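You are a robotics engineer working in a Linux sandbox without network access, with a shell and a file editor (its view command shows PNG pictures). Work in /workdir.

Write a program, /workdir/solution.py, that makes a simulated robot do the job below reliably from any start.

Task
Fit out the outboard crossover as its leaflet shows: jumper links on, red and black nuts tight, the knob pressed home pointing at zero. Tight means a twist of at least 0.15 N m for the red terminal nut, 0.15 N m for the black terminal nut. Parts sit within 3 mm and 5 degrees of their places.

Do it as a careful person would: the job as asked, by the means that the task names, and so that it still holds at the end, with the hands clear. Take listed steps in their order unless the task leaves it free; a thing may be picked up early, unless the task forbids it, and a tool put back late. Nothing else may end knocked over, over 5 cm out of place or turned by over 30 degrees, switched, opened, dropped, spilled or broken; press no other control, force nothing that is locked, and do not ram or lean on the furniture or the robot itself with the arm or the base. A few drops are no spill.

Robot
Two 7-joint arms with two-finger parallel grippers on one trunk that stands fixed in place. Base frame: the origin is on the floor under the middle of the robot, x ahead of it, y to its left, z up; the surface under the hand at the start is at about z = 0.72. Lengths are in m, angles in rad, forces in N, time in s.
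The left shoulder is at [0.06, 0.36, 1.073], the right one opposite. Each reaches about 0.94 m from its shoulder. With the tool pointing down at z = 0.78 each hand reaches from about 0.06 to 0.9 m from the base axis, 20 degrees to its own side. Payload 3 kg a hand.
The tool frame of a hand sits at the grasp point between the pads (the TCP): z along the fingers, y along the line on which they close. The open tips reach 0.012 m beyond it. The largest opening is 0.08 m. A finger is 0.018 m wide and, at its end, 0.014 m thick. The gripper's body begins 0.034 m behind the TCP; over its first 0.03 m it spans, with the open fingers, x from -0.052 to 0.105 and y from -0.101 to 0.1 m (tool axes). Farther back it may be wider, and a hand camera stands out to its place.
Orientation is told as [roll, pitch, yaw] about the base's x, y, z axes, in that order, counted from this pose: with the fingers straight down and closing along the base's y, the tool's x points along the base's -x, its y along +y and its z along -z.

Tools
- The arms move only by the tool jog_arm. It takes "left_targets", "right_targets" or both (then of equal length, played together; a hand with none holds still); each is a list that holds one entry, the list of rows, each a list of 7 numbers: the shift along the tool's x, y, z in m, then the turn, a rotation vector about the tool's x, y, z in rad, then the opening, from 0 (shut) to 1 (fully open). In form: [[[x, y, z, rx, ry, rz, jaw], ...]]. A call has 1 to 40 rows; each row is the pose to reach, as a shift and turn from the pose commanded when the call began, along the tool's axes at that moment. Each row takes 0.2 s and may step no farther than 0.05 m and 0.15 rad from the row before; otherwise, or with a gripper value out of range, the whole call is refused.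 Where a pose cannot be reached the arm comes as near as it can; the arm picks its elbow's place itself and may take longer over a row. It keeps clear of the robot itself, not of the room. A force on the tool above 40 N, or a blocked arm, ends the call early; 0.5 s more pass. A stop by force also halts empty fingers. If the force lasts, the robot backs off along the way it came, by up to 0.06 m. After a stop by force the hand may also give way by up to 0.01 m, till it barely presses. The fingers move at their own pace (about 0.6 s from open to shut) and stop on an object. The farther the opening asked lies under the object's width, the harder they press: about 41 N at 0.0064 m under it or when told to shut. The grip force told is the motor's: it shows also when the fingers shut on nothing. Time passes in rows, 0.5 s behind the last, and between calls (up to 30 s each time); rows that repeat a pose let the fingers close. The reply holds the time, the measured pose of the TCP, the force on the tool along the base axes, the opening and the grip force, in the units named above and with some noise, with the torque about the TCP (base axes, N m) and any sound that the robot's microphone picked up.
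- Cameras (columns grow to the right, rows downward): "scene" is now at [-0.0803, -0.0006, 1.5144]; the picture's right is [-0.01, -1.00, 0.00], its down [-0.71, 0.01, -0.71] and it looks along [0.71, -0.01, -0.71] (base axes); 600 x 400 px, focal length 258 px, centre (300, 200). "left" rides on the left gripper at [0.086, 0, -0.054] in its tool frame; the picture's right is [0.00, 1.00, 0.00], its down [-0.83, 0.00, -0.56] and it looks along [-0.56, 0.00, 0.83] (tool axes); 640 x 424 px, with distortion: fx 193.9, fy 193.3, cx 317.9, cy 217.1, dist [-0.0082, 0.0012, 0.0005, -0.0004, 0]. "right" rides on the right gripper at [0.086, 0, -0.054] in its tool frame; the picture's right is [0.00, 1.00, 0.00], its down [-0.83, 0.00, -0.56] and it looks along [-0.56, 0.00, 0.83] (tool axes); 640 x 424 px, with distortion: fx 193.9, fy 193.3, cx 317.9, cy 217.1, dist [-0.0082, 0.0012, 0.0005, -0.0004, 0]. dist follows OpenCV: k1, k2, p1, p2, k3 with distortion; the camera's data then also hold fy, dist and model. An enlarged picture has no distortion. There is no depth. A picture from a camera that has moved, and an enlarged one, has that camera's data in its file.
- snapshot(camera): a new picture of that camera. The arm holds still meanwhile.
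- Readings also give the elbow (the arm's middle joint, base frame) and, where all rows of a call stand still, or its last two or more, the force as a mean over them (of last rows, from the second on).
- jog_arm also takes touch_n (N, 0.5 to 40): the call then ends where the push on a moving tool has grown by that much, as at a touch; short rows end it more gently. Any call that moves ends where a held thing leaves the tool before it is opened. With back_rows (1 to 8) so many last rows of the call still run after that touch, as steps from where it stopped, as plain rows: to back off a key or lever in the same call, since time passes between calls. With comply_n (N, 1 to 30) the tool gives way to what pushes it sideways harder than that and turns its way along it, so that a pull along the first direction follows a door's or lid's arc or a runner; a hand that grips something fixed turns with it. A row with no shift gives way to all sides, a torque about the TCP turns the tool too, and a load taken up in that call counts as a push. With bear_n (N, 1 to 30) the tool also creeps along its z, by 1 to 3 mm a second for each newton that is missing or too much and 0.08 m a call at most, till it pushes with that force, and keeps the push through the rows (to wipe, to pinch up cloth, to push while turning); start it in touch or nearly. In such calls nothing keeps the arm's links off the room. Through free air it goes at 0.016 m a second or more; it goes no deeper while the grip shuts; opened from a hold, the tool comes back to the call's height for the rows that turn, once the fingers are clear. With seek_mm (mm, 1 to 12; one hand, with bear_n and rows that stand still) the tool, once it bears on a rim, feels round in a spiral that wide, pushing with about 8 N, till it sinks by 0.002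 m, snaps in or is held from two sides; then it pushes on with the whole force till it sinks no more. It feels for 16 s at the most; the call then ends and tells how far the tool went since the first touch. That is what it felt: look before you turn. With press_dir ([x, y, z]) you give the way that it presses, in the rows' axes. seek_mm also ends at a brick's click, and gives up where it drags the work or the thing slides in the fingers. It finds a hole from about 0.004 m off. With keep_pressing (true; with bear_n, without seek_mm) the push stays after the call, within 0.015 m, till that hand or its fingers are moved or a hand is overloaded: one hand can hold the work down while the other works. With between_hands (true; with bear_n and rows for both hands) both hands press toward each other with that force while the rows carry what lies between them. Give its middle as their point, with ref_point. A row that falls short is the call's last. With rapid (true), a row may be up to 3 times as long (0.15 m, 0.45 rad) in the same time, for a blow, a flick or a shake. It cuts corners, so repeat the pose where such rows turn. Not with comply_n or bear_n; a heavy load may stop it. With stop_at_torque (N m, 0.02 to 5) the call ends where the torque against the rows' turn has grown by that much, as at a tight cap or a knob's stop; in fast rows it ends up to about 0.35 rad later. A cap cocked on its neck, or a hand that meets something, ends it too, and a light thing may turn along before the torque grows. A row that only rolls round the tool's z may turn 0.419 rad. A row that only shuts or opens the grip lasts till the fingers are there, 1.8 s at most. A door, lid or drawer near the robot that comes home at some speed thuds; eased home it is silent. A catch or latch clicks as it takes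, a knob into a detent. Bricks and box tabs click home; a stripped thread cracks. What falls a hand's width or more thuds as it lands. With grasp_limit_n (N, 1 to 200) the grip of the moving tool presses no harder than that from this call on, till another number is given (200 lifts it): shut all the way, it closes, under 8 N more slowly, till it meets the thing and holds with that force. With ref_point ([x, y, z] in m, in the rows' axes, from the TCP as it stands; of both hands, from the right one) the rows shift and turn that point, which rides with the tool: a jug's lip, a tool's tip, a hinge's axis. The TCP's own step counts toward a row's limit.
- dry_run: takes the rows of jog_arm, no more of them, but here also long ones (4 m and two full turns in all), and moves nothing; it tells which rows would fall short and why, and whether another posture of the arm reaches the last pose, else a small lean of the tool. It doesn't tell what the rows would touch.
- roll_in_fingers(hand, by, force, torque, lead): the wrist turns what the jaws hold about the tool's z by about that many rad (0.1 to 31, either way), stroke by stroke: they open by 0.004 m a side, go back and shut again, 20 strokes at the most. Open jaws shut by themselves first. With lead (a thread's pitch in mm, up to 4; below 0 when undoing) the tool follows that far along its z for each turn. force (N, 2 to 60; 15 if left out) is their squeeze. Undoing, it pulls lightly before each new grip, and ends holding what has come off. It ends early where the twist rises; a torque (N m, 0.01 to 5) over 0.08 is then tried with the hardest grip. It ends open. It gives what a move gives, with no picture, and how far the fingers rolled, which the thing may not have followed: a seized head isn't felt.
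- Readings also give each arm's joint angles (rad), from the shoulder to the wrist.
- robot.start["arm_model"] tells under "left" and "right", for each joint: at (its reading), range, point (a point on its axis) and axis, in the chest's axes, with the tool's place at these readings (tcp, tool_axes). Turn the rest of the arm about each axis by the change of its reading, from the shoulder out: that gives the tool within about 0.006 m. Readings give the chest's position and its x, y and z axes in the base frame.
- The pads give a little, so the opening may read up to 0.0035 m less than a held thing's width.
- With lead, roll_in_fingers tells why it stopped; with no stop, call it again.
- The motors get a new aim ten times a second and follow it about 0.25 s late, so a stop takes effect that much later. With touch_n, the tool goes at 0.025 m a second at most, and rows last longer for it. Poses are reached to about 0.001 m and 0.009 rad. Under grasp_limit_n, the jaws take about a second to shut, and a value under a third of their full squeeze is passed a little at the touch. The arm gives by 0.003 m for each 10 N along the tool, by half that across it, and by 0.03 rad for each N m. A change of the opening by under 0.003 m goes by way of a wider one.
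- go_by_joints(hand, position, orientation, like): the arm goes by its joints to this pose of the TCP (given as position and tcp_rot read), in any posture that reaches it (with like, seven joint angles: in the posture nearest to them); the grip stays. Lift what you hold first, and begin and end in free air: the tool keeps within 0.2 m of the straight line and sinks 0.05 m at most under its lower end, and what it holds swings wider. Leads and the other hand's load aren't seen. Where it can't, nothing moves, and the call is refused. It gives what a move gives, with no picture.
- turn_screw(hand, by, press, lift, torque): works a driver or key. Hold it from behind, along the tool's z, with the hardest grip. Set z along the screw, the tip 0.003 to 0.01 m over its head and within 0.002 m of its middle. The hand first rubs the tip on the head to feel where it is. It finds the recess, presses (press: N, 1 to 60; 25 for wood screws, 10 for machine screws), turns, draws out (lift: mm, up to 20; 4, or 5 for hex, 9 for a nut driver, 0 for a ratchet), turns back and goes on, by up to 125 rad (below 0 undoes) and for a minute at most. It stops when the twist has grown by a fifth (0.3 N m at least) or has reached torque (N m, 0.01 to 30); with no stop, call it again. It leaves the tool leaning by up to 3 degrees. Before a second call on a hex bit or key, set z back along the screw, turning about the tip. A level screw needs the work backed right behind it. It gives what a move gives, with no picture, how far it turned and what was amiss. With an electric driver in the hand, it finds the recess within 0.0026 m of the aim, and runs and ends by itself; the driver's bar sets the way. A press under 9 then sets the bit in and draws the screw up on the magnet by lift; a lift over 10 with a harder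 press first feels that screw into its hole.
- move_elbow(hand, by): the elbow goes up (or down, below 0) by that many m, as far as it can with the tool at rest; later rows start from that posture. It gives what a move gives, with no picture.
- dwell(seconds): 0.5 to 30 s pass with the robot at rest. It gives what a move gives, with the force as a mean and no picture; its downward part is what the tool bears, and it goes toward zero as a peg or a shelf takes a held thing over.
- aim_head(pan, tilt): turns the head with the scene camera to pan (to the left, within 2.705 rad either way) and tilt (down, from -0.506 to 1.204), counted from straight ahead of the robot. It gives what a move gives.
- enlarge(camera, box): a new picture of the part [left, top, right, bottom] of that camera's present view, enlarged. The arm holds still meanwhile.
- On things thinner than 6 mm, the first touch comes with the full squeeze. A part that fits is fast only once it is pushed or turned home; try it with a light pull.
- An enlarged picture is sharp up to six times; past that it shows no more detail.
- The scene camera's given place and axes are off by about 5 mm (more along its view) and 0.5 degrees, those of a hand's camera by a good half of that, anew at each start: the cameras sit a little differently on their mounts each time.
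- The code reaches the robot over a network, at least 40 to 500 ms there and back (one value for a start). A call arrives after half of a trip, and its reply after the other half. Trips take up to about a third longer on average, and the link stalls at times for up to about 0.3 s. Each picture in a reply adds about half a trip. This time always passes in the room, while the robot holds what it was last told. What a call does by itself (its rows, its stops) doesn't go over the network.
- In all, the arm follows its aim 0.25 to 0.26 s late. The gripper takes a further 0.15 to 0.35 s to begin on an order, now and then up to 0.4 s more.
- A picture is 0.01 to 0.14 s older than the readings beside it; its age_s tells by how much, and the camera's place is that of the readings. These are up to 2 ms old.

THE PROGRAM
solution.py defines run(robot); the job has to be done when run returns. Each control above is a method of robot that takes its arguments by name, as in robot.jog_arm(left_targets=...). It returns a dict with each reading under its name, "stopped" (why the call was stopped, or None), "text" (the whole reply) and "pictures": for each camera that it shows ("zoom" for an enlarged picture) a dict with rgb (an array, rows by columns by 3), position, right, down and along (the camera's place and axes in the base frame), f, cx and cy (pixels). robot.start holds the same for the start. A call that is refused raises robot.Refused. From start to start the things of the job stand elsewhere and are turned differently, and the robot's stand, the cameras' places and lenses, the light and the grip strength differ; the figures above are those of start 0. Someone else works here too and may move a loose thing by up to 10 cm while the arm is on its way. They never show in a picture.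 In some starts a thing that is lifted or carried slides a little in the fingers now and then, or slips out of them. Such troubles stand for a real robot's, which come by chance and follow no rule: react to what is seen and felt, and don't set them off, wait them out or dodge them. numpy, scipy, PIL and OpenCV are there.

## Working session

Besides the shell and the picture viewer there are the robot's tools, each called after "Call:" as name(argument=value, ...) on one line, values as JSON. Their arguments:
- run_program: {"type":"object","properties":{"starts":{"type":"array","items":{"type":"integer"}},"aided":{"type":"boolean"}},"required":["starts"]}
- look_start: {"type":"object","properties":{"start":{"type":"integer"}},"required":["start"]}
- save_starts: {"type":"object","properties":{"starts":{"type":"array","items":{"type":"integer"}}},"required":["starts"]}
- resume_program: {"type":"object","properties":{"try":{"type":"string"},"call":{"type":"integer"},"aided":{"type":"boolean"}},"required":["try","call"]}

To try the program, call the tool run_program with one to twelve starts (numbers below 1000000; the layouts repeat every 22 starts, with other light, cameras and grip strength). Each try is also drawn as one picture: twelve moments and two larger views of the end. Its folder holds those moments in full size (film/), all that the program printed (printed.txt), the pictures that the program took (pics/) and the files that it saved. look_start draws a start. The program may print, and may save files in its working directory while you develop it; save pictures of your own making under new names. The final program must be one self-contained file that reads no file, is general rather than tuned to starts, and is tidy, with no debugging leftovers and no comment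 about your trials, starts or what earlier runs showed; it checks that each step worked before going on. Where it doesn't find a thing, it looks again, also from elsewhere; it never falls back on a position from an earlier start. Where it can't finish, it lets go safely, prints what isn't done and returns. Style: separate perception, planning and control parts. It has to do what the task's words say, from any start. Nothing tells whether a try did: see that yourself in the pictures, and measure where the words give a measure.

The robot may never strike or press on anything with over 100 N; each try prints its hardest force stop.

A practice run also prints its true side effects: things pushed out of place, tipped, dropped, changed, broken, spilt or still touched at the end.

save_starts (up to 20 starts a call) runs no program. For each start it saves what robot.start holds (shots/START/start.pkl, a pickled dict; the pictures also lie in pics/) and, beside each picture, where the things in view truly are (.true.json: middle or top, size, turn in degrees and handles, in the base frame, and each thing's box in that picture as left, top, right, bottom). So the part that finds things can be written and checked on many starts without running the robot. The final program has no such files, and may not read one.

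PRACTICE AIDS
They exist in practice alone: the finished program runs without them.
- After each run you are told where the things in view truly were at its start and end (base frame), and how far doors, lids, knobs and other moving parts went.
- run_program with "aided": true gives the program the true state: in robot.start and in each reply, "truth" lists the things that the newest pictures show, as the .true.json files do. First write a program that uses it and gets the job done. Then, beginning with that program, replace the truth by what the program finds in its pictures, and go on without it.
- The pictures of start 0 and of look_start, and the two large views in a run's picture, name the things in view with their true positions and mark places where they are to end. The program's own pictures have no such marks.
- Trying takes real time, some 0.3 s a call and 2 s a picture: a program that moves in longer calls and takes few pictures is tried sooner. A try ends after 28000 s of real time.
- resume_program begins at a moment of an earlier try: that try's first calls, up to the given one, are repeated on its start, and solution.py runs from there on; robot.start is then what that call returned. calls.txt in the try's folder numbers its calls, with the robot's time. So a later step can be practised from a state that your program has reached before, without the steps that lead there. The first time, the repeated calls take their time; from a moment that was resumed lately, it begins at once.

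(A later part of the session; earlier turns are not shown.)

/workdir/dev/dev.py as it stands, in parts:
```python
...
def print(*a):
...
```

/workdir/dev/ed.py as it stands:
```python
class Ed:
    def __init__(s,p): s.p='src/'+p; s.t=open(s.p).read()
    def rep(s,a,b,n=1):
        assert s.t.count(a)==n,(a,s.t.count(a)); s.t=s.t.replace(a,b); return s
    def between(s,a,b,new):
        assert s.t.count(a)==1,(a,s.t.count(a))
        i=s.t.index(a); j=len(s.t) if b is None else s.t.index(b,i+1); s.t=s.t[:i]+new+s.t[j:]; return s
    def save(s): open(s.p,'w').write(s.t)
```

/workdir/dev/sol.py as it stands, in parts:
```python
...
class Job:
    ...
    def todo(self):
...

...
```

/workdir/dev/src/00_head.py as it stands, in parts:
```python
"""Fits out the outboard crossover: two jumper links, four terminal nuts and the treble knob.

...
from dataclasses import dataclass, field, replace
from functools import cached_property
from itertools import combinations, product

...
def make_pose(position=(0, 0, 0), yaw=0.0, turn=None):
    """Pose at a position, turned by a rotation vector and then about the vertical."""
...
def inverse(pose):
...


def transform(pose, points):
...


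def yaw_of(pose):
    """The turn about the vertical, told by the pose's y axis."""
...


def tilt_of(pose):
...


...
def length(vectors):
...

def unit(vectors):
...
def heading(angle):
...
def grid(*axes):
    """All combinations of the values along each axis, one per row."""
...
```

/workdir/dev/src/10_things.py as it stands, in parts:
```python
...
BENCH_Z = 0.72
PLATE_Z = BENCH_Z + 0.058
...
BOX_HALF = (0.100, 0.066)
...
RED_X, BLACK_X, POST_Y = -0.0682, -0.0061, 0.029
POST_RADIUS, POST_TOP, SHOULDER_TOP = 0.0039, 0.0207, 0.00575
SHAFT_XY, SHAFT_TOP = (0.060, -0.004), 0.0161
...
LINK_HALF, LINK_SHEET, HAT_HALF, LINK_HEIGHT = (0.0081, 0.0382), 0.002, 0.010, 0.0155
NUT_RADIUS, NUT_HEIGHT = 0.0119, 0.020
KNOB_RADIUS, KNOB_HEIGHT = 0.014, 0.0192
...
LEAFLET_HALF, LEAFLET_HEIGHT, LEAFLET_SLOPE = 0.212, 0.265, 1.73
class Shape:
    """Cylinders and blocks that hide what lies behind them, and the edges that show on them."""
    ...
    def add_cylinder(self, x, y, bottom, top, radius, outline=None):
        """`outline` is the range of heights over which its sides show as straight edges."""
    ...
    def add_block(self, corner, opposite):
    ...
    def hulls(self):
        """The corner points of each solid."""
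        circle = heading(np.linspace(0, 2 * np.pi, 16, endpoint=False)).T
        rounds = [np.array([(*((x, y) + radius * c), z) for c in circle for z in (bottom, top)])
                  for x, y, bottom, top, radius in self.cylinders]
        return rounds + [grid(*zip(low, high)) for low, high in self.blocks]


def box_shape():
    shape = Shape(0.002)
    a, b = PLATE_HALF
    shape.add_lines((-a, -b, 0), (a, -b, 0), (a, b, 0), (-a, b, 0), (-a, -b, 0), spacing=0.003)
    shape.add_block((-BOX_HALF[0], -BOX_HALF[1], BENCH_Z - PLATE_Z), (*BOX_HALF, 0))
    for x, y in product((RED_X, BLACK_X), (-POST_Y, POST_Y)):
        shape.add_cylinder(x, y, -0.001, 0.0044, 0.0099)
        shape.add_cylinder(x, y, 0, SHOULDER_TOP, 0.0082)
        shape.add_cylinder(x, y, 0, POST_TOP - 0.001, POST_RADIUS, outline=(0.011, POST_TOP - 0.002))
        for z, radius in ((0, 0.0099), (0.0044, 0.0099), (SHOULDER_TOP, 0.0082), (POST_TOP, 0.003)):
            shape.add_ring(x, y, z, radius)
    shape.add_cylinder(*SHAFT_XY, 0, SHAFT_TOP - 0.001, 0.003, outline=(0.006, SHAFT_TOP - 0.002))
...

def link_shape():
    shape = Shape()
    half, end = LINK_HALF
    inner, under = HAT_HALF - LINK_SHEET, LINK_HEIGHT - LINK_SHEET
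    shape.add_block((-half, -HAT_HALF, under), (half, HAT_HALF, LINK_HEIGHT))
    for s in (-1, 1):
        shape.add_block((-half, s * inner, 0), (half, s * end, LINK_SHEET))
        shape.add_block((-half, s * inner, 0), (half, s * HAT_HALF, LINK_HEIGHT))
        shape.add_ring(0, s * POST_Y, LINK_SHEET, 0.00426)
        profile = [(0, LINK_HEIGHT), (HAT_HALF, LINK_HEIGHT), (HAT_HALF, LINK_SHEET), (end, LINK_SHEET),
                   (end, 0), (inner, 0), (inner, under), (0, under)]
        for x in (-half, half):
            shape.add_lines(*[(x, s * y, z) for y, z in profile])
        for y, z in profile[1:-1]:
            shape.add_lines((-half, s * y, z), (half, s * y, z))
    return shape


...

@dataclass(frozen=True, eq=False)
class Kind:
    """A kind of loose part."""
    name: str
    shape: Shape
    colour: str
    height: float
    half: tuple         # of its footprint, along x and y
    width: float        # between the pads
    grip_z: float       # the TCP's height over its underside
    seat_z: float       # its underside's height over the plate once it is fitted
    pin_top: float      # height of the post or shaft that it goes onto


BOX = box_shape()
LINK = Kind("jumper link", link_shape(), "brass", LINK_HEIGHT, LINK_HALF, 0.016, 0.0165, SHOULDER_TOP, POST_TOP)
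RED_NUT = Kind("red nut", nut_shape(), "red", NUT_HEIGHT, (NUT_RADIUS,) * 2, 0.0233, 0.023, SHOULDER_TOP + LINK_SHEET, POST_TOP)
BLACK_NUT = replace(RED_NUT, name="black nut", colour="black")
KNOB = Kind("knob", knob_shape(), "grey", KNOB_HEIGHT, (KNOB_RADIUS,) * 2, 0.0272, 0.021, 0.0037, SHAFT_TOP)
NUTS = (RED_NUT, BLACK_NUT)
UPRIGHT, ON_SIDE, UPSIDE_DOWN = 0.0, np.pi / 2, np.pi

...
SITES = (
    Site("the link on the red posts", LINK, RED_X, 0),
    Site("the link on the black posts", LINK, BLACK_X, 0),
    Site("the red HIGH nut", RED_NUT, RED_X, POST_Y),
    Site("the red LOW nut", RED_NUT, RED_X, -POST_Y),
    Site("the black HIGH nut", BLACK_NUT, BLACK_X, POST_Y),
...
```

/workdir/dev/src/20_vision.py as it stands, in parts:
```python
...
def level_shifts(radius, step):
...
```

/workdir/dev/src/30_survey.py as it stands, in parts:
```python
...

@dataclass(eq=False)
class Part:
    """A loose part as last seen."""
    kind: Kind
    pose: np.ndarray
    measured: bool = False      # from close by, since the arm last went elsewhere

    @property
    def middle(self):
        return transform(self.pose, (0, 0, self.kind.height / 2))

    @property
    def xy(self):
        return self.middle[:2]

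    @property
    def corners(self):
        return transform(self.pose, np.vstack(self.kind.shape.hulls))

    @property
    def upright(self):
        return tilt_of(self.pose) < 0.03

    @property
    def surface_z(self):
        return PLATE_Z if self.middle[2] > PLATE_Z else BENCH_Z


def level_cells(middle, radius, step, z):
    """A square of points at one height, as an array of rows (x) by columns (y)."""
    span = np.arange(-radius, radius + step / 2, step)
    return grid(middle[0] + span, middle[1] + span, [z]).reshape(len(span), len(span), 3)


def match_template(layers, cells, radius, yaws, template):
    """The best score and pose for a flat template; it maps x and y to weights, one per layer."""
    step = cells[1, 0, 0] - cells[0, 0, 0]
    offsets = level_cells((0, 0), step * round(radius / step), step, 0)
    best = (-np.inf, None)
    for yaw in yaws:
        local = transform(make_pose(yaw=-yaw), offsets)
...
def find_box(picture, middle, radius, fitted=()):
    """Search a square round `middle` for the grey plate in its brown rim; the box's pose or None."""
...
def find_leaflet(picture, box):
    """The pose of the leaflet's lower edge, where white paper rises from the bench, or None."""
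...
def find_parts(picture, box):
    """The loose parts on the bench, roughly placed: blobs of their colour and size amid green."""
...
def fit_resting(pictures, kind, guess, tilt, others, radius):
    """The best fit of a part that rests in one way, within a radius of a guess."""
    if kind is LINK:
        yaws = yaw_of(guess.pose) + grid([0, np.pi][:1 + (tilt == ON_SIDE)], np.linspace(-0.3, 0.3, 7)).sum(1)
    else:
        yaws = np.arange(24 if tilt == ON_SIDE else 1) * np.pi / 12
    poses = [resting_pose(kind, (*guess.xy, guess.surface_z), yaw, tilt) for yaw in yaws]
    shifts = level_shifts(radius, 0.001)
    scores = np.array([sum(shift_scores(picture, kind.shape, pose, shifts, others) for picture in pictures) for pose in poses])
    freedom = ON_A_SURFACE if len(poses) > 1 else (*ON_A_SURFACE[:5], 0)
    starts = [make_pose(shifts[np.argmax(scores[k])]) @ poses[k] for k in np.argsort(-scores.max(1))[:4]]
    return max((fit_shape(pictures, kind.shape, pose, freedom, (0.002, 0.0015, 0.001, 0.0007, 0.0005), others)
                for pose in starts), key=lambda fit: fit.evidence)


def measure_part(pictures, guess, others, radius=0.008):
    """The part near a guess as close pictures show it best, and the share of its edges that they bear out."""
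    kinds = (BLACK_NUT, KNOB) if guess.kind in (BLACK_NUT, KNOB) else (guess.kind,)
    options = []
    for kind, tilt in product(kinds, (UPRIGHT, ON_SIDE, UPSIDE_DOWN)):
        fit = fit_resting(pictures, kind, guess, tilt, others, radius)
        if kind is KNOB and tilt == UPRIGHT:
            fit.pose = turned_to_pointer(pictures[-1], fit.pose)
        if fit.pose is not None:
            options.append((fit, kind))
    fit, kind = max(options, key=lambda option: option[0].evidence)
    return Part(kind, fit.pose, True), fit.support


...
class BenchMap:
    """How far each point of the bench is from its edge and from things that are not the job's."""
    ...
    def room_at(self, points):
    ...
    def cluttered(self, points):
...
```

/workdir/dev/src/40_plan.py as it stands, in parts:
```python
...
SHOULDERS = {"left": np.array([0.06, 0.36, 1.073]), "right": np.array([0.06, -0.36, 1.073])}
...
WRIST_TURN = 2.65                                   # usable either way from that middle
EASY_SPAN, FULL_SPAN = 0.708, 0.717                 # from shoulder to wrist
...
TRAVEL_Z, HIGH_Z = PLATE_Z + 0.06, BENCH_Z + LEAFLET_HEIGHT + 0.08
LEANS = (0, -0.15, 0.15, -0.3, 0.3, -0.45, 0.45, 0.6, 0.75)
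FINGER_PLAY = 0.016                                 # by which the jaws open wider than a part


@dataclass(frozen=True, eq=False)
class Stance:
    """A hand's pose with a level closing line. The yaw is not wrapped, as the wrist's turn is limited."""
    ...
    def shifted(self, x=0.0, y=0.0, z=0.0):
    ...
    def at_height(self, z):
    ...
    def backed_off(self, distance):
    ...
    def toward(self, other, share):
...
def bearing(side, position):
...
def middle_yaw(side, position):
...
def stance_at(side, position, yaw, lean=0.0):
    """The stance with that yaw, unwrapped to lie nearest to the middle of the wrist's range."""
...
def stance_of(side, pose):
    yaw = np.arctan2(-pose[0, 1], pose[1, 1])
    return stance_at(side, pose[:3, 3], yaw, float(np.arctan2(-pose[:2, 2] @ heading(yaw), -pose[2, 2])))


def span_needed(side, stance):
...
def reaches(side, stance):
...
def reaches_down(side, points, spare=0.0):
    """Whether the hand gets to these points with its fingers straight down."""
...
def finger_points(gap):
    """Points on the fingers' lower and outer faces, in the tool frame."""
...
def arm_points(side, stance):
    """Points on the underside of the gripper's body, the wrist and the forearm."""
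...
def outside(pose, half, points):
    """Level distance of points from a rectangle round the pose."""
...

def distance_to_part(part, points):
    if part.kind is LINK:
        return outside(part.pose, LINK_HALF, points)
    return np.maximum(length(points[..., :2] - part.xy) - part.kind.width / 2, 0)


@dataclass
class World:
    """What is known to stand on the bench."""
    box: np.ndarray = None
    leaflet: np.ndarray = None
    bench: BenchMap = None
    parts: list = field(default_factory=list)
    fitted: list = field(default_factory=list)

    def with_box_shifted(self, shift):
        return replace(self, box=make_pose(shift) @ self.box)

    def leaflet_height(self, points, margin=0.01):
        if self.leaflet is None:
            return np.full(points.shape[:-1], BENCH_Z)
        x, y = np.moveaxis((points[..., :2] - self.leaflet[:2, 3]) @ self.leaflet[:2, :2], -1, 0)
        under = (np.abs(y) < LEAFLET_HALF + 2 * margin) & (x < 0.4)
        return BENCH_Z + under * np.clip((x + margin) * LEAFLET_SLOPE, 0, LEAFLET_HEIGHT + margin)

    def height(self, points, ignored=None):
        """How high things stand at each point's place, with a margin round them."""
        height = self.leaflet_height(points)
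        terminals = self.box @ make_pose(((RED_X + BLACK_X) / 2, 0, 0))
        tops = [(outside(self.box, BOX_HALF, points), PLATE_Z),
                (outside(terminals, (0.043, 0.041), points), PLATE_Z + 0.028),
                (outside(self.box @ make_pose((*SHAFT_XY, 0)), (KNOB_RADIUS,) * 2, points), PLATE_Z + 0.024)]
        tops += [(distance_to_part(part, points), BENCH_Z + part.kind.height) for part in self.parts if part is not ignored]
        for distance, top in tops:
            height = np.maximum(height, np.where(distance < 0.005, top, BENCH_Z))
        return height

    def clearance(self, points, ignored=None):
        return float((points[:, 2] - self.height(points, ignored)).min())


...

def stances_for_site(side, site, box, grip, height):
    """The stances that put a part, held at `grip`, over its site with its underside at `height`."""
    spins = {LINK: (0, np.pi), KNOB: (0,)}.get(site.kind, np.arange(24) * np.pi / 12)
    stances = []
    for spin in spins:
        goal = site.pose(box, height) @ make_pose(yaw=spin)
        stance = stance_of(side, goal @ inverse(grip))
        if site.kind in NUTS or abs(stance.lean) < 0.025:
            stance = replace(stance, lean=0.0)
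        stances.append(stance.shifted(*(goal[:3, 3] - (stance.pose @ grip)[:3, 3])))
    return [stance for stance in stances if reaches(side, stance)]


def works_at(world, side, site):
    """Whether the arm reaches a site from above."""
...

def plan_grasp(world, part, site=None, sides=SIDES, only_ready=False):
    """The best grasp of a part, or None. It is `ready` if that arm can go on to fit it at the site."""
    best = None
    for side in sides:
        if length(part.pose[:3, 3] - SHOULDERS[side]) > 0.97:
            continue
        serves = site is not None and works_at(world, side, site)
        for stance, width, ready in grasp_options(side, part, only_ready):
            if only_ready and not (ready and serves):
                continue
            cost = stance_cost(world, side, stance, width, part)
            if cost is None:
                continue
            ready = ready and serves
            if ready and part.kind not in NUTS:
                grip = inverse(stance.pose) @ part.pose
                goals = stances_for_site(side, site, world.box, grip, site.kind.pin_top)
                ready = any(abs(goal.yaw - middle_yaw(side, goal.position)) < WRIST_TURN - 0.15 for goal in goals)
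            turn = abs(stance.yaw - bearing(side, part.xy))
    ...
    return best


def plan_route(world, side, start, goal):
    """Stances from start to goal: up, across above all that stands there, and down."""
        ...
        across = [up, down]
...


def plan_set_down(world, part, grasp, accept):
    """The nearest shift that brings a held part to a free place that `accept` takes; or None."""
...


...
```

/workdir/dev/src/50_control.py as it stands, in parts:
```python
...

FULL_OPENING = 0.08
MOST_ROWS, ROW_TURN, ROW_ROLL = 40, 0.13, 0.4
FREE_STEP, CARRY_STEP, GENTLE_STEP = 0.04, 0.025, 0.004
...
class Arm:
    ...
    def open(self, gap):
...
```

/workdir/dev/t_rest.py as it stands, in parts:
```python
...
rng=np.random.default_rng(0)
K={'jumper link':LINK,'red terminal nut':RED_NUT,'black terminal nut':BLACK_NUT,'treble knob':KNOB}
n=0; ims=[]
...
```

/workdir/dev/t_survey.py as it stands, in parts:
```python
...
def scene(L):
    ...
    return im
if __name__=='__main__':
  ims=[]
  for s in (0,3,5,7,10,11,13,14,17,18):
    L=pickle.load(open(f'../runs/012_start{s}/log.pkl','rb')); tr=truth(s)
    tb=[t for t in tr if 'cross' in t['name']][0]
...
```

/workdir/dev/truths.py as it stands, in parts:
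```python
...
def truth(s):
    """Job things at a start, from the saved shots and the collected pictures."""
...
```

View /tmp/m.png

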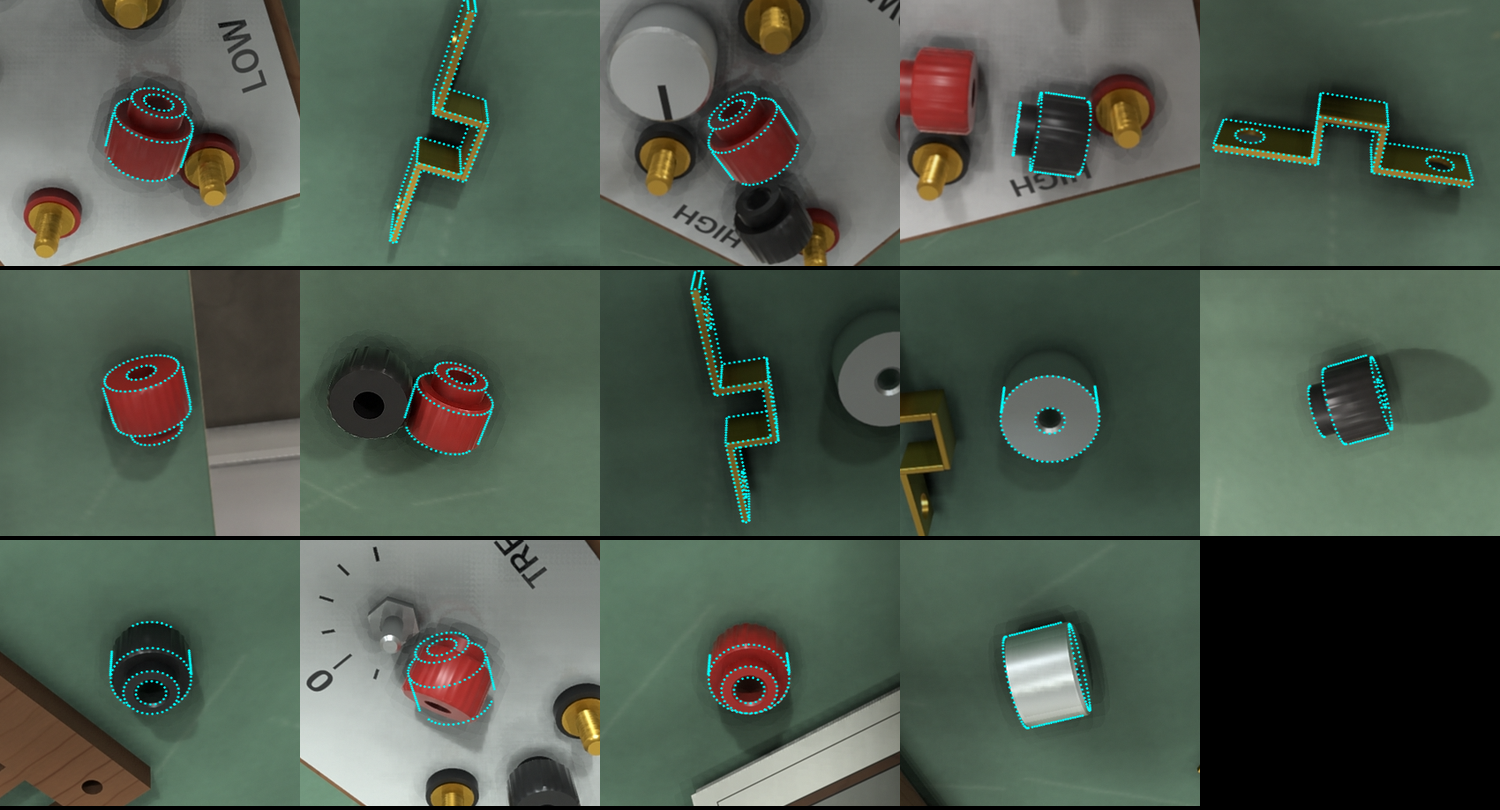

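```bash
cd /workdir/dev; cp -r src /tmp/src_before_righting; python3 - <<'P'
from ed import Ed
e=Ed('10_things.py')
e.rep('''    half: tuple         # of its footprint, along x and y
''','''    radius: float       # of the circle round its footprint
''')
e.rep('LINK_HEIGHT, LINK_HALF, 0.016, 0.0165,','LINK_HEIGHT, 0.039, 0.016, 0.0165,')
e.rep('NUT_HEIGHT, (NUT_RADIUS,) * 2, 0.0233,','NUT_HEIGHT, NUT_RADIUS, 0.0233,')
e.rep('KNOB_HEIGHT, (KNOB_RADIUS,) * 2, 0.0272,','KNOB_HEIGHT, KNOB_RADIUS, 0.0272,')
e.between('UPRIGHT, ON_SIDE','@dataclass(frozen=True, eq=False)\nclass Site','''UPRIGHT, ON_NECK, ON_SIDE, UPSIDE_DOWN = 0.0, 0.82, np.pi / 2, np.pi


def resting_tilts(kind):
    return (UPRIGHT, ON_SIDE, UPSIDE_DOWN, ON_NECK)[:3 + (kind in NUTS)]


def resting_pose(kind, place, yaw, tilt=UPRIGHT):
    """The pose of a part that rests with its middle over a place, tipped about its y axis."""
    pose = make_pose(yaw=yaw, turn=(0, tilt, 0)) @ make_pose((0, 0, -kind.height / 2))
    return make_pose(np.subtract(place, (0, 0, transform(pose, kind.shape.corners)[:, 2].min()))) @ pose


''')
e.rep('''        return rounds + [grid(*zip(low, high)) for low, high in self.blocks]
''','''        return rounds + [grid(*zip(low, high)) for low, high in self.blocks]

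    @cached_property
    def corners(self):
        return np.vstack(self.hulls)

    def top_at(self, points, margin):
        """How high the shape, widened by a margin, stands at each point's place; -1 beside it."""
        places = points[:, :2]
        tops = [np.where(length(places - (x, y)) < radius + margin, top, -1) for x, y, _, top, radius in self.cylinders]
        tops += [np.where(((places > low[:2] - margin) & (places < high[:2] + margin)).all(1), high[2], -1)
                 for low, high in self.blocks]
        return np.max(tops, 0)
''')
e.save()

e=Ed('30_survey.py')
e.between('@dataclass(eq=False)\nclass Part','def level_cells','''@dataclass(eq=False)
class Part:
    """A loose part as last seen."""
    kind: Kind
    pose: np.ndarray
    measured: bool = False      # from close by, since the arm last handled anything

    @cached_property
    def middle(self):
        return transform(self.pose, (0, 0, self.kind.height / 2))

    @cached_property
    def corners(self):
        return transform(self.pose, self.kind.shape.corners)

    @cached_property
    def footprint(self):
        """The pose and the half sides of a level rectangle round it."""
        frame = make_pose(self.middle, yaw_of(self.pose))
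        return frame, np.abs(transform(inverse(frame), self.corners)[:, :2]).max(0)

    @property
    def xy(self):
        return self.middle[:2]

    @property
    def upright(self):
        return tilt_of(self.pose) < 0.03

    @property
    def on_box(self):
        return self.middle[2] > PLATE_Z

    @property
    def surface_z(self):
        return PLATE_Z if self.on_box else BENCH_Z

    def moved(self, motion):
        return Part(self.kind, motion @ self.pose)


''')
e.rep('np.arange(24 if tilt == ON_SIDE else 1)','np.arange(1 if tilt in (UPRIGHT, UPSIDE_DOWN) else 24)')
e.rep('''    for kind, tilt in product(kinds, (UPRIGHT, ON_SIDE, UPSIDE_DOWN)):''','''    for kind, tilt in [(kind, tilt) for kind in kinds for tilt in resting_tilts(kind)]:''')
e.save()

e=Ed('40_plan.py')
e.rep('''LEANS = (0, -0.15, 0.15, -0.3, 0.3, -0.45, 0.45, 0.6, 0.75)
FINGER_PLAY = 0.016                                 # by which the jaws open wider than a part
''','''LEANS = (0, -0.15, 0.15, -0.3, 0.3, -0.45, 0.45, 0.6, 0.75)
FULL_OPENING = 0.08
FINGER_PLAY, TIGHT_PLAY = 0.016, 0.005              # by which the jaws open wider than a part
PAD = 0.006                                         # from the TCP to the middle of the pads' grip
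CARRY_GAP = 0.012                                   # under a carried part
''')
e.rep('''    yaw = np.arctan2(-pose[0, 1], pose[1, 1])
    return stance_at''','''    yaw = yaw_of(pose)
    return stance_at''')
e.between('def distance_to_part','def stances_for_site','''def distance_to_part(part, points):
    if part.kind is not LINK and abs(part.pose[2, 2]) > 0.99:
        return np.maximum(length(points[..., :2] - part.xy) - part.kind.radius, 0)
    return outside(*part.footprint, points)


@dataclass
class World:
    """What is known to stand on the bench."""
    box: np.ndarray = None
    leaflet: np.ndarray = None
    bench: BenchMap = None
    parts: list = field(default_factory=list)
    fitted: list = field(default_factory=list)
    failed: list = field(default_factory=list)      # stances at which a grasp went wrong

    def with_box_shifted(self, shift):
        return replace(self, box=make_pose(shift) @ self.box)

    def without(self, part):
        return replace(self, parts=[other for other in self.parts if other is not part])

    def leaflet_height(self, points, margin=0.01):
        if self.leaflet is None:
            return np.full(points.shape[:-1], BENCH_Z)
        x, y = np.moveaxis((points[..., :2] - self.leaflet[:2, 3]) @ self.leaflet[:2, :2], -1, 0)
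        under = (np.abs(y) < LEAFLET_HALF + 2 * margin) & (x < 0.4)
        return BENCH_Z + under * np.clip((x + margin) * LEAFLET_SLOPE, 0, LEAFLET_HEIGHT + margin)

    def box_height(self, points, margin, exact):
        """With `exact`, the gaps between the posts count as free."""
        local = transform(inverse(self.box), points)
        if not exact:
            return PLATE_Z + BOX_OUTLINE.top_at(local, margin)
        tops = [site.kind.seat_z + site.kind.shape.top_at(local - (site.x, site.y, 0), margin) for site in self.fitted]
        return PLATE_Z + np.max([BOX.top_at(local, margin), *tops], 0)

    def clearance(self, points, margin=0.005, exact=False):
        """The least height of the points over all that stands there, each thing widened by a margin."""
        height = self.leaflet_height(points, 2 * margin)
        if outside(self.box, BOX_HALF, points).min() < 2 * margin:
            height = np.maximum(height, self.box_height(points, margin, exact))
        for part in self.parts:
            height = np.maximum(height, part.corners[:, 2].max() * (distance_to_part(part, points) < margin))
        return float((points[:, 2] - height).min())

    def failures_at(self, stance):
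        return sum(length(stance.position - other.position) < 0.012 and abs(stance.yaw - other.yaw) < 0.5
                   and abs(stance.lean - other.lean) < 0.1 for other in self.failed)


@dataclass
class Grasp:
    side: str
    stance: Stance
    width: float
    play: float = FINGER_PLAY
    ready: bool = False     # whether the part can be fitted as it is held
    cost: float = 0.0

    @property
    def opening(self):
        return min(self.width + self.play, FULL_OPENING)


def holds(part):
    """Each way to hold a part: the closing line and the place between the pads, in its frame, and the width."""
    kind = part.kind
    pad = (0, 0, kind.grip_z - PAD if part.upright else 0.6 * kind.height)
    if kind is LINK:
        ways = [((1, 0, 0), pad, kind.width), ((0, 1, 0), pad, 2 * HAT_HALF)]
        ways += [((0, 1, 0), (0, 0, LINK_SHEET / 2), 2 * LINK_HALF[1])] * (not part.upright)
    else:
        ways = [((*heading(angle), 0), pad, kind.width) for angle in np.arange(12) * np.pi / 12]
        ways += [((0, 0, 1), (0, 0, kind.height / 2), kind.height)]
    return [(sign * np.array(line), pad, width) for line, pad, width in ways for sign in (1, -1)]


def grasp_options(side, part, leans):
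    """Each grasp in which the pads would close on the part."""
    up = part.pose[:3, 2]
    for lean, (line, pad, width) in product(leans, holds(part)):
        line = part.pose[:3, :3] @ line
        if abs(line[2]) > 0.15:
            continue
        stance = stance_at(side, transform(part.pose, pad), np.arctan2(-line[0], line[1]), lean).backed_off(PAD)
        if part.kind is LINK and width == 2 * HAT_HALF:
            if stance.pose[:3, 2] @ up > 0.05:
                continue
            over_sheet = ((transform(stance.pose, finger_points(width)) - part.pose[:3, 3]) @ up).min() - LINK_SHEET
            stance = stance.shifted(*(up * max(0, 0.0015 - over_sheet)))
        over_surface = transform(stance.pose, finger_points(width))[:, 2].min() - part.surface_z
        ready = part.upright and lean == 0 and width == part.kind.width
        yield Grasp(side, stance.shifted(z=max(0, 0.003 - over_surface)), width, ready=ready)


def rated(world, grasp):
    """The grasp with the play that its fingers have and with how awkward it is; None if it is not possible."""
    side, stance = grasp.side, grasp.stance
    if not reaches(side, stance):
        return None
    for play, margin, penalty in ((FINGER_PLAY, 0.005, 0), (TIGHT_PLAY, 0.002, 0.5)):
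        grasp = replace(grasp, play=play)
        if world.clearance(transform(stance.pose, finger_points(grasp.opening)), margin, exact=True) > 0.001:
            break
    else:
        return None
    body = arm_points(side, stance)
    clearance = world.clearance(body)
    if clearance < 0.005:
        return None
    over_clutter = world.bench.cluttered(body[body[:, 2] < BENCH_Z + 0.075]).sum()
    stretch = max(span_needed(side, stance) - EASY_SPAN + 0.003, 0)
    turn = abs(stance.yaw - bearing(side, stance.position))
    cost = (2 * abs(stance.lean) + 20 * max(0.025 - clearance, 0) + 0.02 * over_clutter + 40 * stretch + 0.1 * turn
            + length(stance.position[:2] - SHOULDERS[side][:2]) + 0.4 * world.failures_at(stance) ** 2)
    return replace(grasp, cost=cost + penalty)


def possible_grasps(world, part, sides=SIDES, leans=LEANS):
    """The possible grasps of a part, those with the least lean first."""
    rest = world.without(part)
    for lean, side in product(leans, sides):
        if length(part.middle - SHOULDERS[side]) < 0.97:
            yield from filter(None, (rated(rest, grasp) for grasp in grasp_options(side, part, [lean])))


def can_grasp(world, part, sides=SIDES):
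    return any(possible_grasps(world, part, sides))


def cheapest(options):
    return min(options, key=lambda option: option.cost, default=None)


''')
e.between('def plan_grasp','def plan_route','''def ready_grasps(world, part, site):
    """The grasps of a part with which that arm can go on to fit it at the site."""
    sides = [side for side in SIDES if works_at(world, side, site)]
    for grasp in possible_grasps(world, part, sides, [0]):
        if grasp.ready and (part.kind in NUTS or any(
                abs(goal.yaw - middle_yaw(grasp.side, goal.position)) < WRIST_TURN - 0.15 for goal in
                stances_for_site(grasp.side, site, world.box, inverse(grasp.stance.pose) @ part.pose, part.kind.pin_top))):
            yield grasp


def can_fit(world, part, todo):
    return any(any(ready_grasps(world, part, site)) for site in todo if site.kind is part.kind)


''')
e.between('def plan_set_down',None,'''def plan_carry(world, side, held, start, goal):
    """Stances that take a held part from start to goal, no higher than it takes to clear what lies between."""
    way, angle = length(goal.position - start.position), np.hypot(goal.yaw - start.yaw, goal.lean - start.lean)
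    count = 3 * int(max(way / 0.02, angle / 0.25) + 1)
    line = [start.toward(goal, share) for share in np.linspace(0, 1, count + 1)]
    load = np.vstack([held.corners, finger_points(held.kind.width)])
    heights = []
    for stance in line:
        points = transform(stance.pose, load)
        gap = min(world.clearance(points, 0.012), world.clearance(arm_points(side, stance)))
        if world.bench.cluttered(points).any():
            gap = min(gap, points[:, 2].min() - BENCH_Z - 0.03)
        heights.append(stance.position[2] + CARRY_GAP - gap)
    heights = np.minimum(np.maximum.accumulate(heights), np.maximum.accumulate(heights[::-1])[::-1])
    apart = np.maximum(np.abs(np.subtract.outer(range(count + 1), range(count + 1))) - 2, 0)
    heights = (heights - 1.5 * apart * way / count).max(1)
    return [stance.at_height(z) for stance, z in list(zip(line, heights))[::3]] + [goal]


def settled(part):
    """How a part that is let go just over the bench comes to rest."""
    tilt = min((UPRIGHT, ON_SIDE, UPSIDE_DOWN), key=lambda rest: abs(rest - tilt_of(part.pose)))
    yaw = np.arctan2(part.pose[1, 2], part.pose[0, 2]) if tilt == ON_SIDE else yaw_of(part.pose)
    return Part(part.kind, resting_pose(part.kind, (*part.xy, BENCH_Z), yaw, tilt))


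def carried(part, start, goal):
    return part.moved(goal.pose @ inverse(start.pose))


def plan_set_down(world, part, grasp, accept, turn=0.0, tip=0.0, most=150):
    """The nearest stance, turned and tipped so, that leaves a held part at a free place that `accept` takes."""
    rest = world.without(part)
    stance = replace(grasp.stance, yaw=grasp.stance.yaw + turn, lean=grasp.stance.lean + tip)
    held = carried(part, grasp.stance, stance)
    lowest = min(held.corners[:, 2].min(), transform(stance.pose, finger_points(grasp.width))[:, 2].min() - 0.002)
    landed = settled(held)
    shifts = level_shifts(0.45, 0.015)
    shifts = shifts[np.argsort(length(shifts))]
    places, room = landed.middle + shifts, part.kind.radius + 0.025
    free = (world.bench.room_at(places) > room) & (outside(world.box, BOX_HALF, places) > room)
    for other in rest.parts:
        free &= distance_to_part(other, places) > room
    goals = ((shift, stance.shifted(*shift[:2], BENCH_Z - lowest)) for shift in shifts[free])
    for shift, goal in islice((pair for pair in goals if rated(rest, replace(grasp, stance=pair[1]))), most):
        nudged = [landed.moved(make_pose(shift - back * unit(shift))) for back in (0, 0.006)]
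        if all(accept(replace(rest, parts=[*rest.parts, place]), place) for place in nudged):
            return goal
    return None


@dataclass
class Action:
    """With a part and a site: fit it. With a part and a goal: move it. With only a goal: slide the box."""
    grasp: Grasp
    part: Part = None
    site: Site = None
    goal: Stance = None

    @property
    def cost(self):
        return self.grasp.cost


def plan_move(world, part, accepts, turns=(0.0,)):
    """An action that moves a part to where the first possible one of `accepts` holds; or None."""
    grasps = filter(None, (cheapest(possible_grasps(world, part, [side])) for side in SIDES))
    for accept, grasp, turn in product(accepts, sorted(grasps, key=lambda grasp: grasp.cost), turns):
        goal = plan_set_down(world, part, grasp, accept, turn, most=900 // len(turns))
        if goal:
            return Action(grasp, part, goal=goal)
    return None


def tipping_grasps(world, part):
    """Each grasp of a fallen part, with a change of lean that lets it drop a quarter turn toward upright."""
    tilt = tilt_of(part.pose)
    for grasp in possible_grasps(world, part, leans=(max(LEANS), min(LEANS))):
        tip = -np.sign(grasp.stance.lean) * min(tilt, max(LEANS) - min(LEANS))
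        after = carried(part, grasp.stance, replace(grasp.stance, lean=grasp.stance.lean + tip)).pose
        if tilt_of(after) < tilt - abs(tip) + 0.05 and (part.kind is not LINK or abs(after[2, 1]) < 0.2):
            yield grasp, tip


def plan_righting(world, part):
    """An action that tips a fallen part toward upright, or moves it to where there is room for that."""
    for grasp, tip in sorted(tipping_grasps(world, part), key=lambda option: option[0].cost)[:6]:
        goal = plan_set_down(world, part, grasp, lambda then, moved: True, tip=tip)
        if goal:
            return Action(grasp, part, goal=goal)
    return plan_move(world, part, [lambda then, moved: moved.upright or any(tipping_grasps(then, moved))],
                     (0.0, 0.8, -0.8, 1.6, -1.6, 2.4, -2.4))


def in_the_way(box, shift, part):
    """Whether the sliding box would meet the part, or end too near it to pick it up."""
    passing = min(outside(box, BOX_HALF, part.corners - share * shift).min() for share in np.linspace(0.2, 1, 6))
    before, after = (outside(box, BOX_HALF, part.xy - share * shift[:2]) for share in (0, 1))
    return not part.on_box and (passing < 0.01 or after < min(0.045, before - 0.003))


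def box_shift_costs(world, todo, shifts):
    """For each shift of the box: the way slid, and the sites and parts then not shared by one arm."""
    way = length(shifts)
    cost = 0.5 * way + 0.03 * (way > 0) + 1.5 * np.maximum(way - 0.04, 0)
    weight = 1.0 if world.fitted else 0.0       # bare posts hold the box less well than a link does
    next_served = np.zeros(len(shifts), bool)
    for site in todo:
        places = site.pose(world.box, 0.02)[:3, 3] + shifts
        serves = {side: reaches_down(side, places, 0.003 + 0.008 * (way > 0)) for side in SIDES}
        cost += 0.3 * weight * ~(serves["left"] | serves["right"])
        next_served |= (site.kind is todo[0].kind) & (serves["left"] | serves["right"])
        parts = [part for part in world.parts if part.kind is site.kind]
        for part in parts:
            takers = [serves[side] for side in SIDES if reaches_down(side, part.middle + (0, 0, 0.01))]
            if takers:
                cost += 0.1 * max(weight, site.kind is LINK) / len(parts) ** 2 * ~np.any(takers, 0)
    rim = transform(world.box, grid(np.linspace(-1, 1, 9) * BOX_HALF[0], np.linspace(-1, 1, 7) * BOX_HALF[1], [0]))
    rims = rim + shifts[:, None]
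    cost += 10 * (world.bench.room_at(rims).min(1) < min(0.015, world.bench.room_at(rim).min()))
    return cost + 3 * ~next_served + 10 * (world.leaflet_height(rims).max(1) > world.leaflet_height(rim).max())


def plan_box_shift(world, todo, stranded):
    """Where to slide the box for the sites still to do and to free a part: (shift, grasp, parts in its way) or None."""
    shifts = level_shifts(0.2, 0.01).round(3)
    costs = box_shift_costs(world, todo, shifts)
    lowest, best = np.inf, None
    for index in np.argsort(costs)[:600]:
        shift, cost = shifts[index], costs[index]
        if cost >= min(lowest, 10):
            break
        if not shift.any():
            lowest, best = (lowest, best) if stranded else (cost, None)
            continue
        blocking = [part for part in world.parts if in_the_way(world.box, shift, part)]
        cost += 0.15 * len(blocking)
        if cost >= lowest or stranded and not can_grasp(world.with_box_shifted(0.8 * shift), stranded):
            continue
        grasp = plan_box_grasp(world, shift)
        if grasp and all(can_grasp(world, part) for part in blocking):
            lowest, best = cost, (shift, grasp, blocking)
    return best


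def box_grasp_options(world, side, shift):
    """Each way to slide the box: by a link's hat, by a post between the pads, or with shut fingers behind a post."""
    def at(x, y, z, yaw, lean):
        return stance_at(side, transform(world.box, (x, y, z + 0.006 * abs(lean))), yaw, lean).backed_off(PAD)

    along, linked = np.arctan2(shift[1], shift[0]), [site.x for site in world.fitted if site.kind is LINK]
    for x, flip in product((RED_X, BLACK_X), (0, np.pi)):
        if x in linked:
            yield from (Grasp(side, at(x, 0, 0.017, yaw_of(world.box) + np.pi / 2 + flip, lean), LINK.width, cost=abs(lean))
                        for lean in LEANS)
            continue
        for y in (-POST_Y, POST_Y):
            yield Grasp(side, at(x, y, 0.0145, along + np.pi / 2 + flip, 0), 2 * POST_RADIUS, cost=0.5)
            for lean in (0.3, 0.55):
                behind = at(x, y, 0.014, along + flip, lean * np.cos(flip)).shifted(*(-0.018 * unit(shift)))
                yield Grasp(side, behind, 0.0, 0.0, cost=1.5 + lean)


def plan_box_grasp(world, shift):
    """The best grasp by which to slide the box; it is the better, the less it would turn the box."""
    def cost(grasp):
        to_middle = world.box[:3, 3] - grasp.stance.position
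        return (grasp.cost + 5 * abs(np.cross(to_middle, unit(shift))[2]) + 2 * to_middle @ unit(shift)
                + 0.03 * abs(grasp.stance.yaw - bearing(grasp.side, grasp.stance.position))
                + 0.4 * world.failures_at(grasp.stance) ** 2)

    for grasp in sorted((option for side in SIDES for option in box_grasp_options(world, side, shift)), key=cost):
        ends = ((world, grasp.stance), (world.with_box_shifted(shift), grasp.stance.shifted(*shift)))
        if all(reaches(grasp.side, stance) and then.clearance(arm_points(grasp.side, stance)) > 0.004 for then, stance in ends):
            return grasp
    return None


def plan_slide(world, todo, stranded):
    """An action that slides the box, or that first clears its way; None if it had best stay."""
    sliding = plan_box_shift(world, todo, stranded)
    if not sliding:
        return None
    shift, grasp, blocking = sliding
    after = world.with_box_shifted(shift)
    cut_off = [part for part in world.parts if not part.on_box and not can_grasp(after, part) and can_grasp(world, part)]
    accepts = [lambda then, moved, test=test: not in_the_way(world.box, shift, moved)
               and test(then.with_box_shifted(shift), moved) for test in (partial(can_fit, todo=todo), can_grasp)]
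    slide = Action(grasp, goal=grasp.stance.shifted(*shift))
    return next(filter(None, (plan_move(world, part, accepts) for part in blocking + cut_off)), slide)


def plan_action(world, todo):
    """What to do next toward the sites of the first kind still to do; None if nothing would help."""
    sites = [site for site in todo if site.kind is todo[0].kind]
    wanted = [part for part in world.parts if part.kind is todo[0].kind]
    strays = [part for part in world.parts if part.on_box and can_grasp(world, part)]
    action = cheapest(Action(grasp, part, site) for part, site in product(strays or wanted, sites)
                      if part in wanted for grasp in ready_grasps(world, part, site))
    for part in strays + wanted:
        if not action and (part.on_box or not part.upright):
            action = plan_righting(world, part)
    if action:
        return action

    stranded = None if any(can_grasp(world, part) for part in wanted) else next(
        (part for part in wanted if not part.on_box and can_grasp(world.with_box_shifted((9, 0, 0)), part)), None)
    accepts = [partial(can_fit, todo=sites), lambda then, moved: all(can_grasp(then, moved, [side]) for side in SIDES)]
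    moves = (plan_move(world, part, [accept]) for accept, part in product(accepts, wanted) if part.upright)
    return plan_slide(world, todo, stranded) or next(filter(None, moves), None)
''')
e.save()
e=Ed('10_things.py')
e.rep('''def link_shape():''','''def box_outline():
    """Blocks round the box and all that is to be fitted on it."""
    shape = Shape()
    shape.add_block((-BOX_HALF[0], -BOX_HALF[1], BENCH_Z - PLATE_Z), (*BOX_HALF, 0))
    shape.add_block((RED_X - NUT_RADIUS, -POST_Y - NUT_RADIUS, 0), (BLACK_X + NUT_RADIUS, POST_Y + NUT_RADIUS, 0.028))
    shape.add_cylinder(*SHAFT_XY, 0, 0.024, KNOB_RADIUS)
    return shape


def link_shape():''').rep('BOX = box_shape()\n','BOX, BOX_OUTLINE = box_shape(), box_outline()\n').save()
Ed('00_head.py').rep('import cached_property','import cached_property, partial').rep('combinations, product','islice, product').save()
Ed('50_control.py').rep('FULL_OPENING = 0.08\n','').save()
P
cat > t_plan.py <<'P'
from t_survey import *
import sys
K={'jumper link':LINK,'red terminal nut':RED_NUT,'black terminal nut':BLACK_NUT,'treble knob':KNOB}
def world(s):
    L=pickle.load(open(f'../runs/012_start{s}/log.pkl','rb'))
    pic=scene(L); box=find_box(pic,(0.65,0),0.4); parts=[p for p in find_parts(pic,box) if length(p.xy-box[:2,3])<0.42]
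    return World(box,find_leaflet(pic,box),BenchMap(pic,box,parts),parts)
def step(W,todo,o):
    a=plan_action(W,todo)
    if a is None: o.append('STUCK'+todo[0].kind.colour); return None
    l=(f"l{a.grasp.stance.lean}" if a.grasp.stance.lean else '')+('T' if a.grasp.play==TIGHT_PLAY else '')
    if a.site: W.parts.remove(a.part); W.fitted.append(a.site); todo.remove(a.site); o.append(a.grasp.side[0]+l); return W
    sh=a.goal.position-a.grasp.stance.position
    if a.part is None: o.append(f"BOX{a.grasp.side[0]}{sh[0]*100:.0f},{sh[1]*100:.0f}w{a.grasp.width*1000:.0f}"+l); return W.with_box_shifted(sh)
    W.parts.remove(a.part); W.parts.append(settled(carried(a.part,a.grasp.stance,a.goal)))
    o.append(f"{'flip' if a.goal.lean!=a.grasp.stance.lean else 'mv'}{a.part.kind.colour[:3]}{a.grasp.side[0]}{length(sh)*100:.0f}"+l+(f"t{a.goal.yaw-a.grasp.stance.yaw:.1f}" if a.goal.yaw!=a.grasp.stance.yaw else ''))
    return W
def play(W):
    W=replace(W,parts=list(W.parts),fitted=list(W.fitted)); todo=[s for s in SITES if s not in W.fitted]; o=[]; tm=0
    while todo and len(o)<25 and W:
        t0=time.time(); W=step(W,todo,o); tm=max(tm,time.time()-t0)
    return o,tm,todo
if __name__=='__main__':
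  for s in (0,3,5,7,10,11,13,14,17,18):
    o,tm,_=play(world(s)); print(s,' '.join(o),f"{tm:.1f}s")
P
./build.sh lib; python3 t_plan.py
```

```text
0 l BOXl-6,0w16 mvbral3l-0.3 l mvredr3 l BOXl-4,-4w16 r r mvblar11l-0.3 l l 0.2s
3 l BOXl-7,2w16 mvbral3l-0.3 l l mvredr20l-0.15 l mvblar14 l STUCKblack 0.6s
5 mvbral2l-0.15 l BOXr-2,0w16 mvbral5 l r r r mvblar1l-0.15 r l 0.2s
7 r mvbral5l0.45 l r mvredl7l-0.45 l l r r 0.2s
10 l l r r r r r 0.0s
11 l mvredr8 BOXr-4,-10w16 mvbral21l-0.3 r l r r mvblar3l-0.15 r r 0.7s
13 r l r mvredl9l-0.45 l r l r 0.2s
14 l BOXr-4,1w16 l r mvredr26l-0.45 l r r l 0.2s
17 l l r mvredl5l-0.15 l l mvblal7l-0.45 l r 0.3s
18 l BOXl-3,0w16 mvbral10l0.6 l r r r r l 0.1s
```

```bash
cd /workdir/dev; python3 - <<'P'
from t_plan import *
W=world(3)
for p in W.parts: print(p.kind.name,p.xy,[round(length(p.middle-SHOULDERS[s]),3) for s in SIDES],can_grasp(W,p))
print([(t['name'],t['centre']) for t in truth(3) if 'nut' in t['name']])
p=[p for p in W.parts if not can_grasp(W,p)]
for q in p:
  for side in SIDES:
    g=sorted(grasp_options(side,q,LEANS),key=lambda g:span_needed(side,g.stance))[:3]
    for x in g: print(side,x.stance.lean,x.stance.yaw-bearing(side,q.xy),span_needed(side,x.stance),W.without(q).clearance(arm_points(side,x.stance)))
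P
```

```text
jumper link [0.775 0.347] [np.float64(0.795), np.float64(1.064)] True
jumper link [0.797 0.239] [np.float64(0.823), np.float64(1.011)] True
red nut [ 0.852 -0.216] [np.float64(1.037), np.float64(0.875)] True
red nut [ 0.724 -0.053] [np.float64(0.854), np.float64(0.808)] True
black nut [ 0.896 -0.06 ] [np.float64(0.996), np.float64(0.952)] False
black nut [ 0.801 -0.188] [np.float64(0.983), np.float64(0.834)] True
knob [0.671 0.281] [np.float64(0.705), np.float64(0.95)] True
[('red terminal nut', [0.717, -0.055, 0.73]), ('red terminal nut', [0.844, -0.219, 0.73]), ('black terminal nut', [0.885, -0.064, 0.73]), ('black terminal nut', [0.791, -0.19, 0.73])]
left 0.75 -3.014205331781451 0.7649216928959369 -0.03222728070199066
left 0.75 -3.276004719580601 0.7649577347115233 -0.026177946768205285
left 0.75 -2.7524059439823017 0.7683966659803353 -0.027460186834434408
right 0.75 3.244378817416143 0.7203249800469333 0.012435867298038583
right 0.75 2.982579429616994 0.7205753745365361 -0.01246413411392111
right 0.75 3.506178205215293 0.7230840355818184 0.012435867298038583
```

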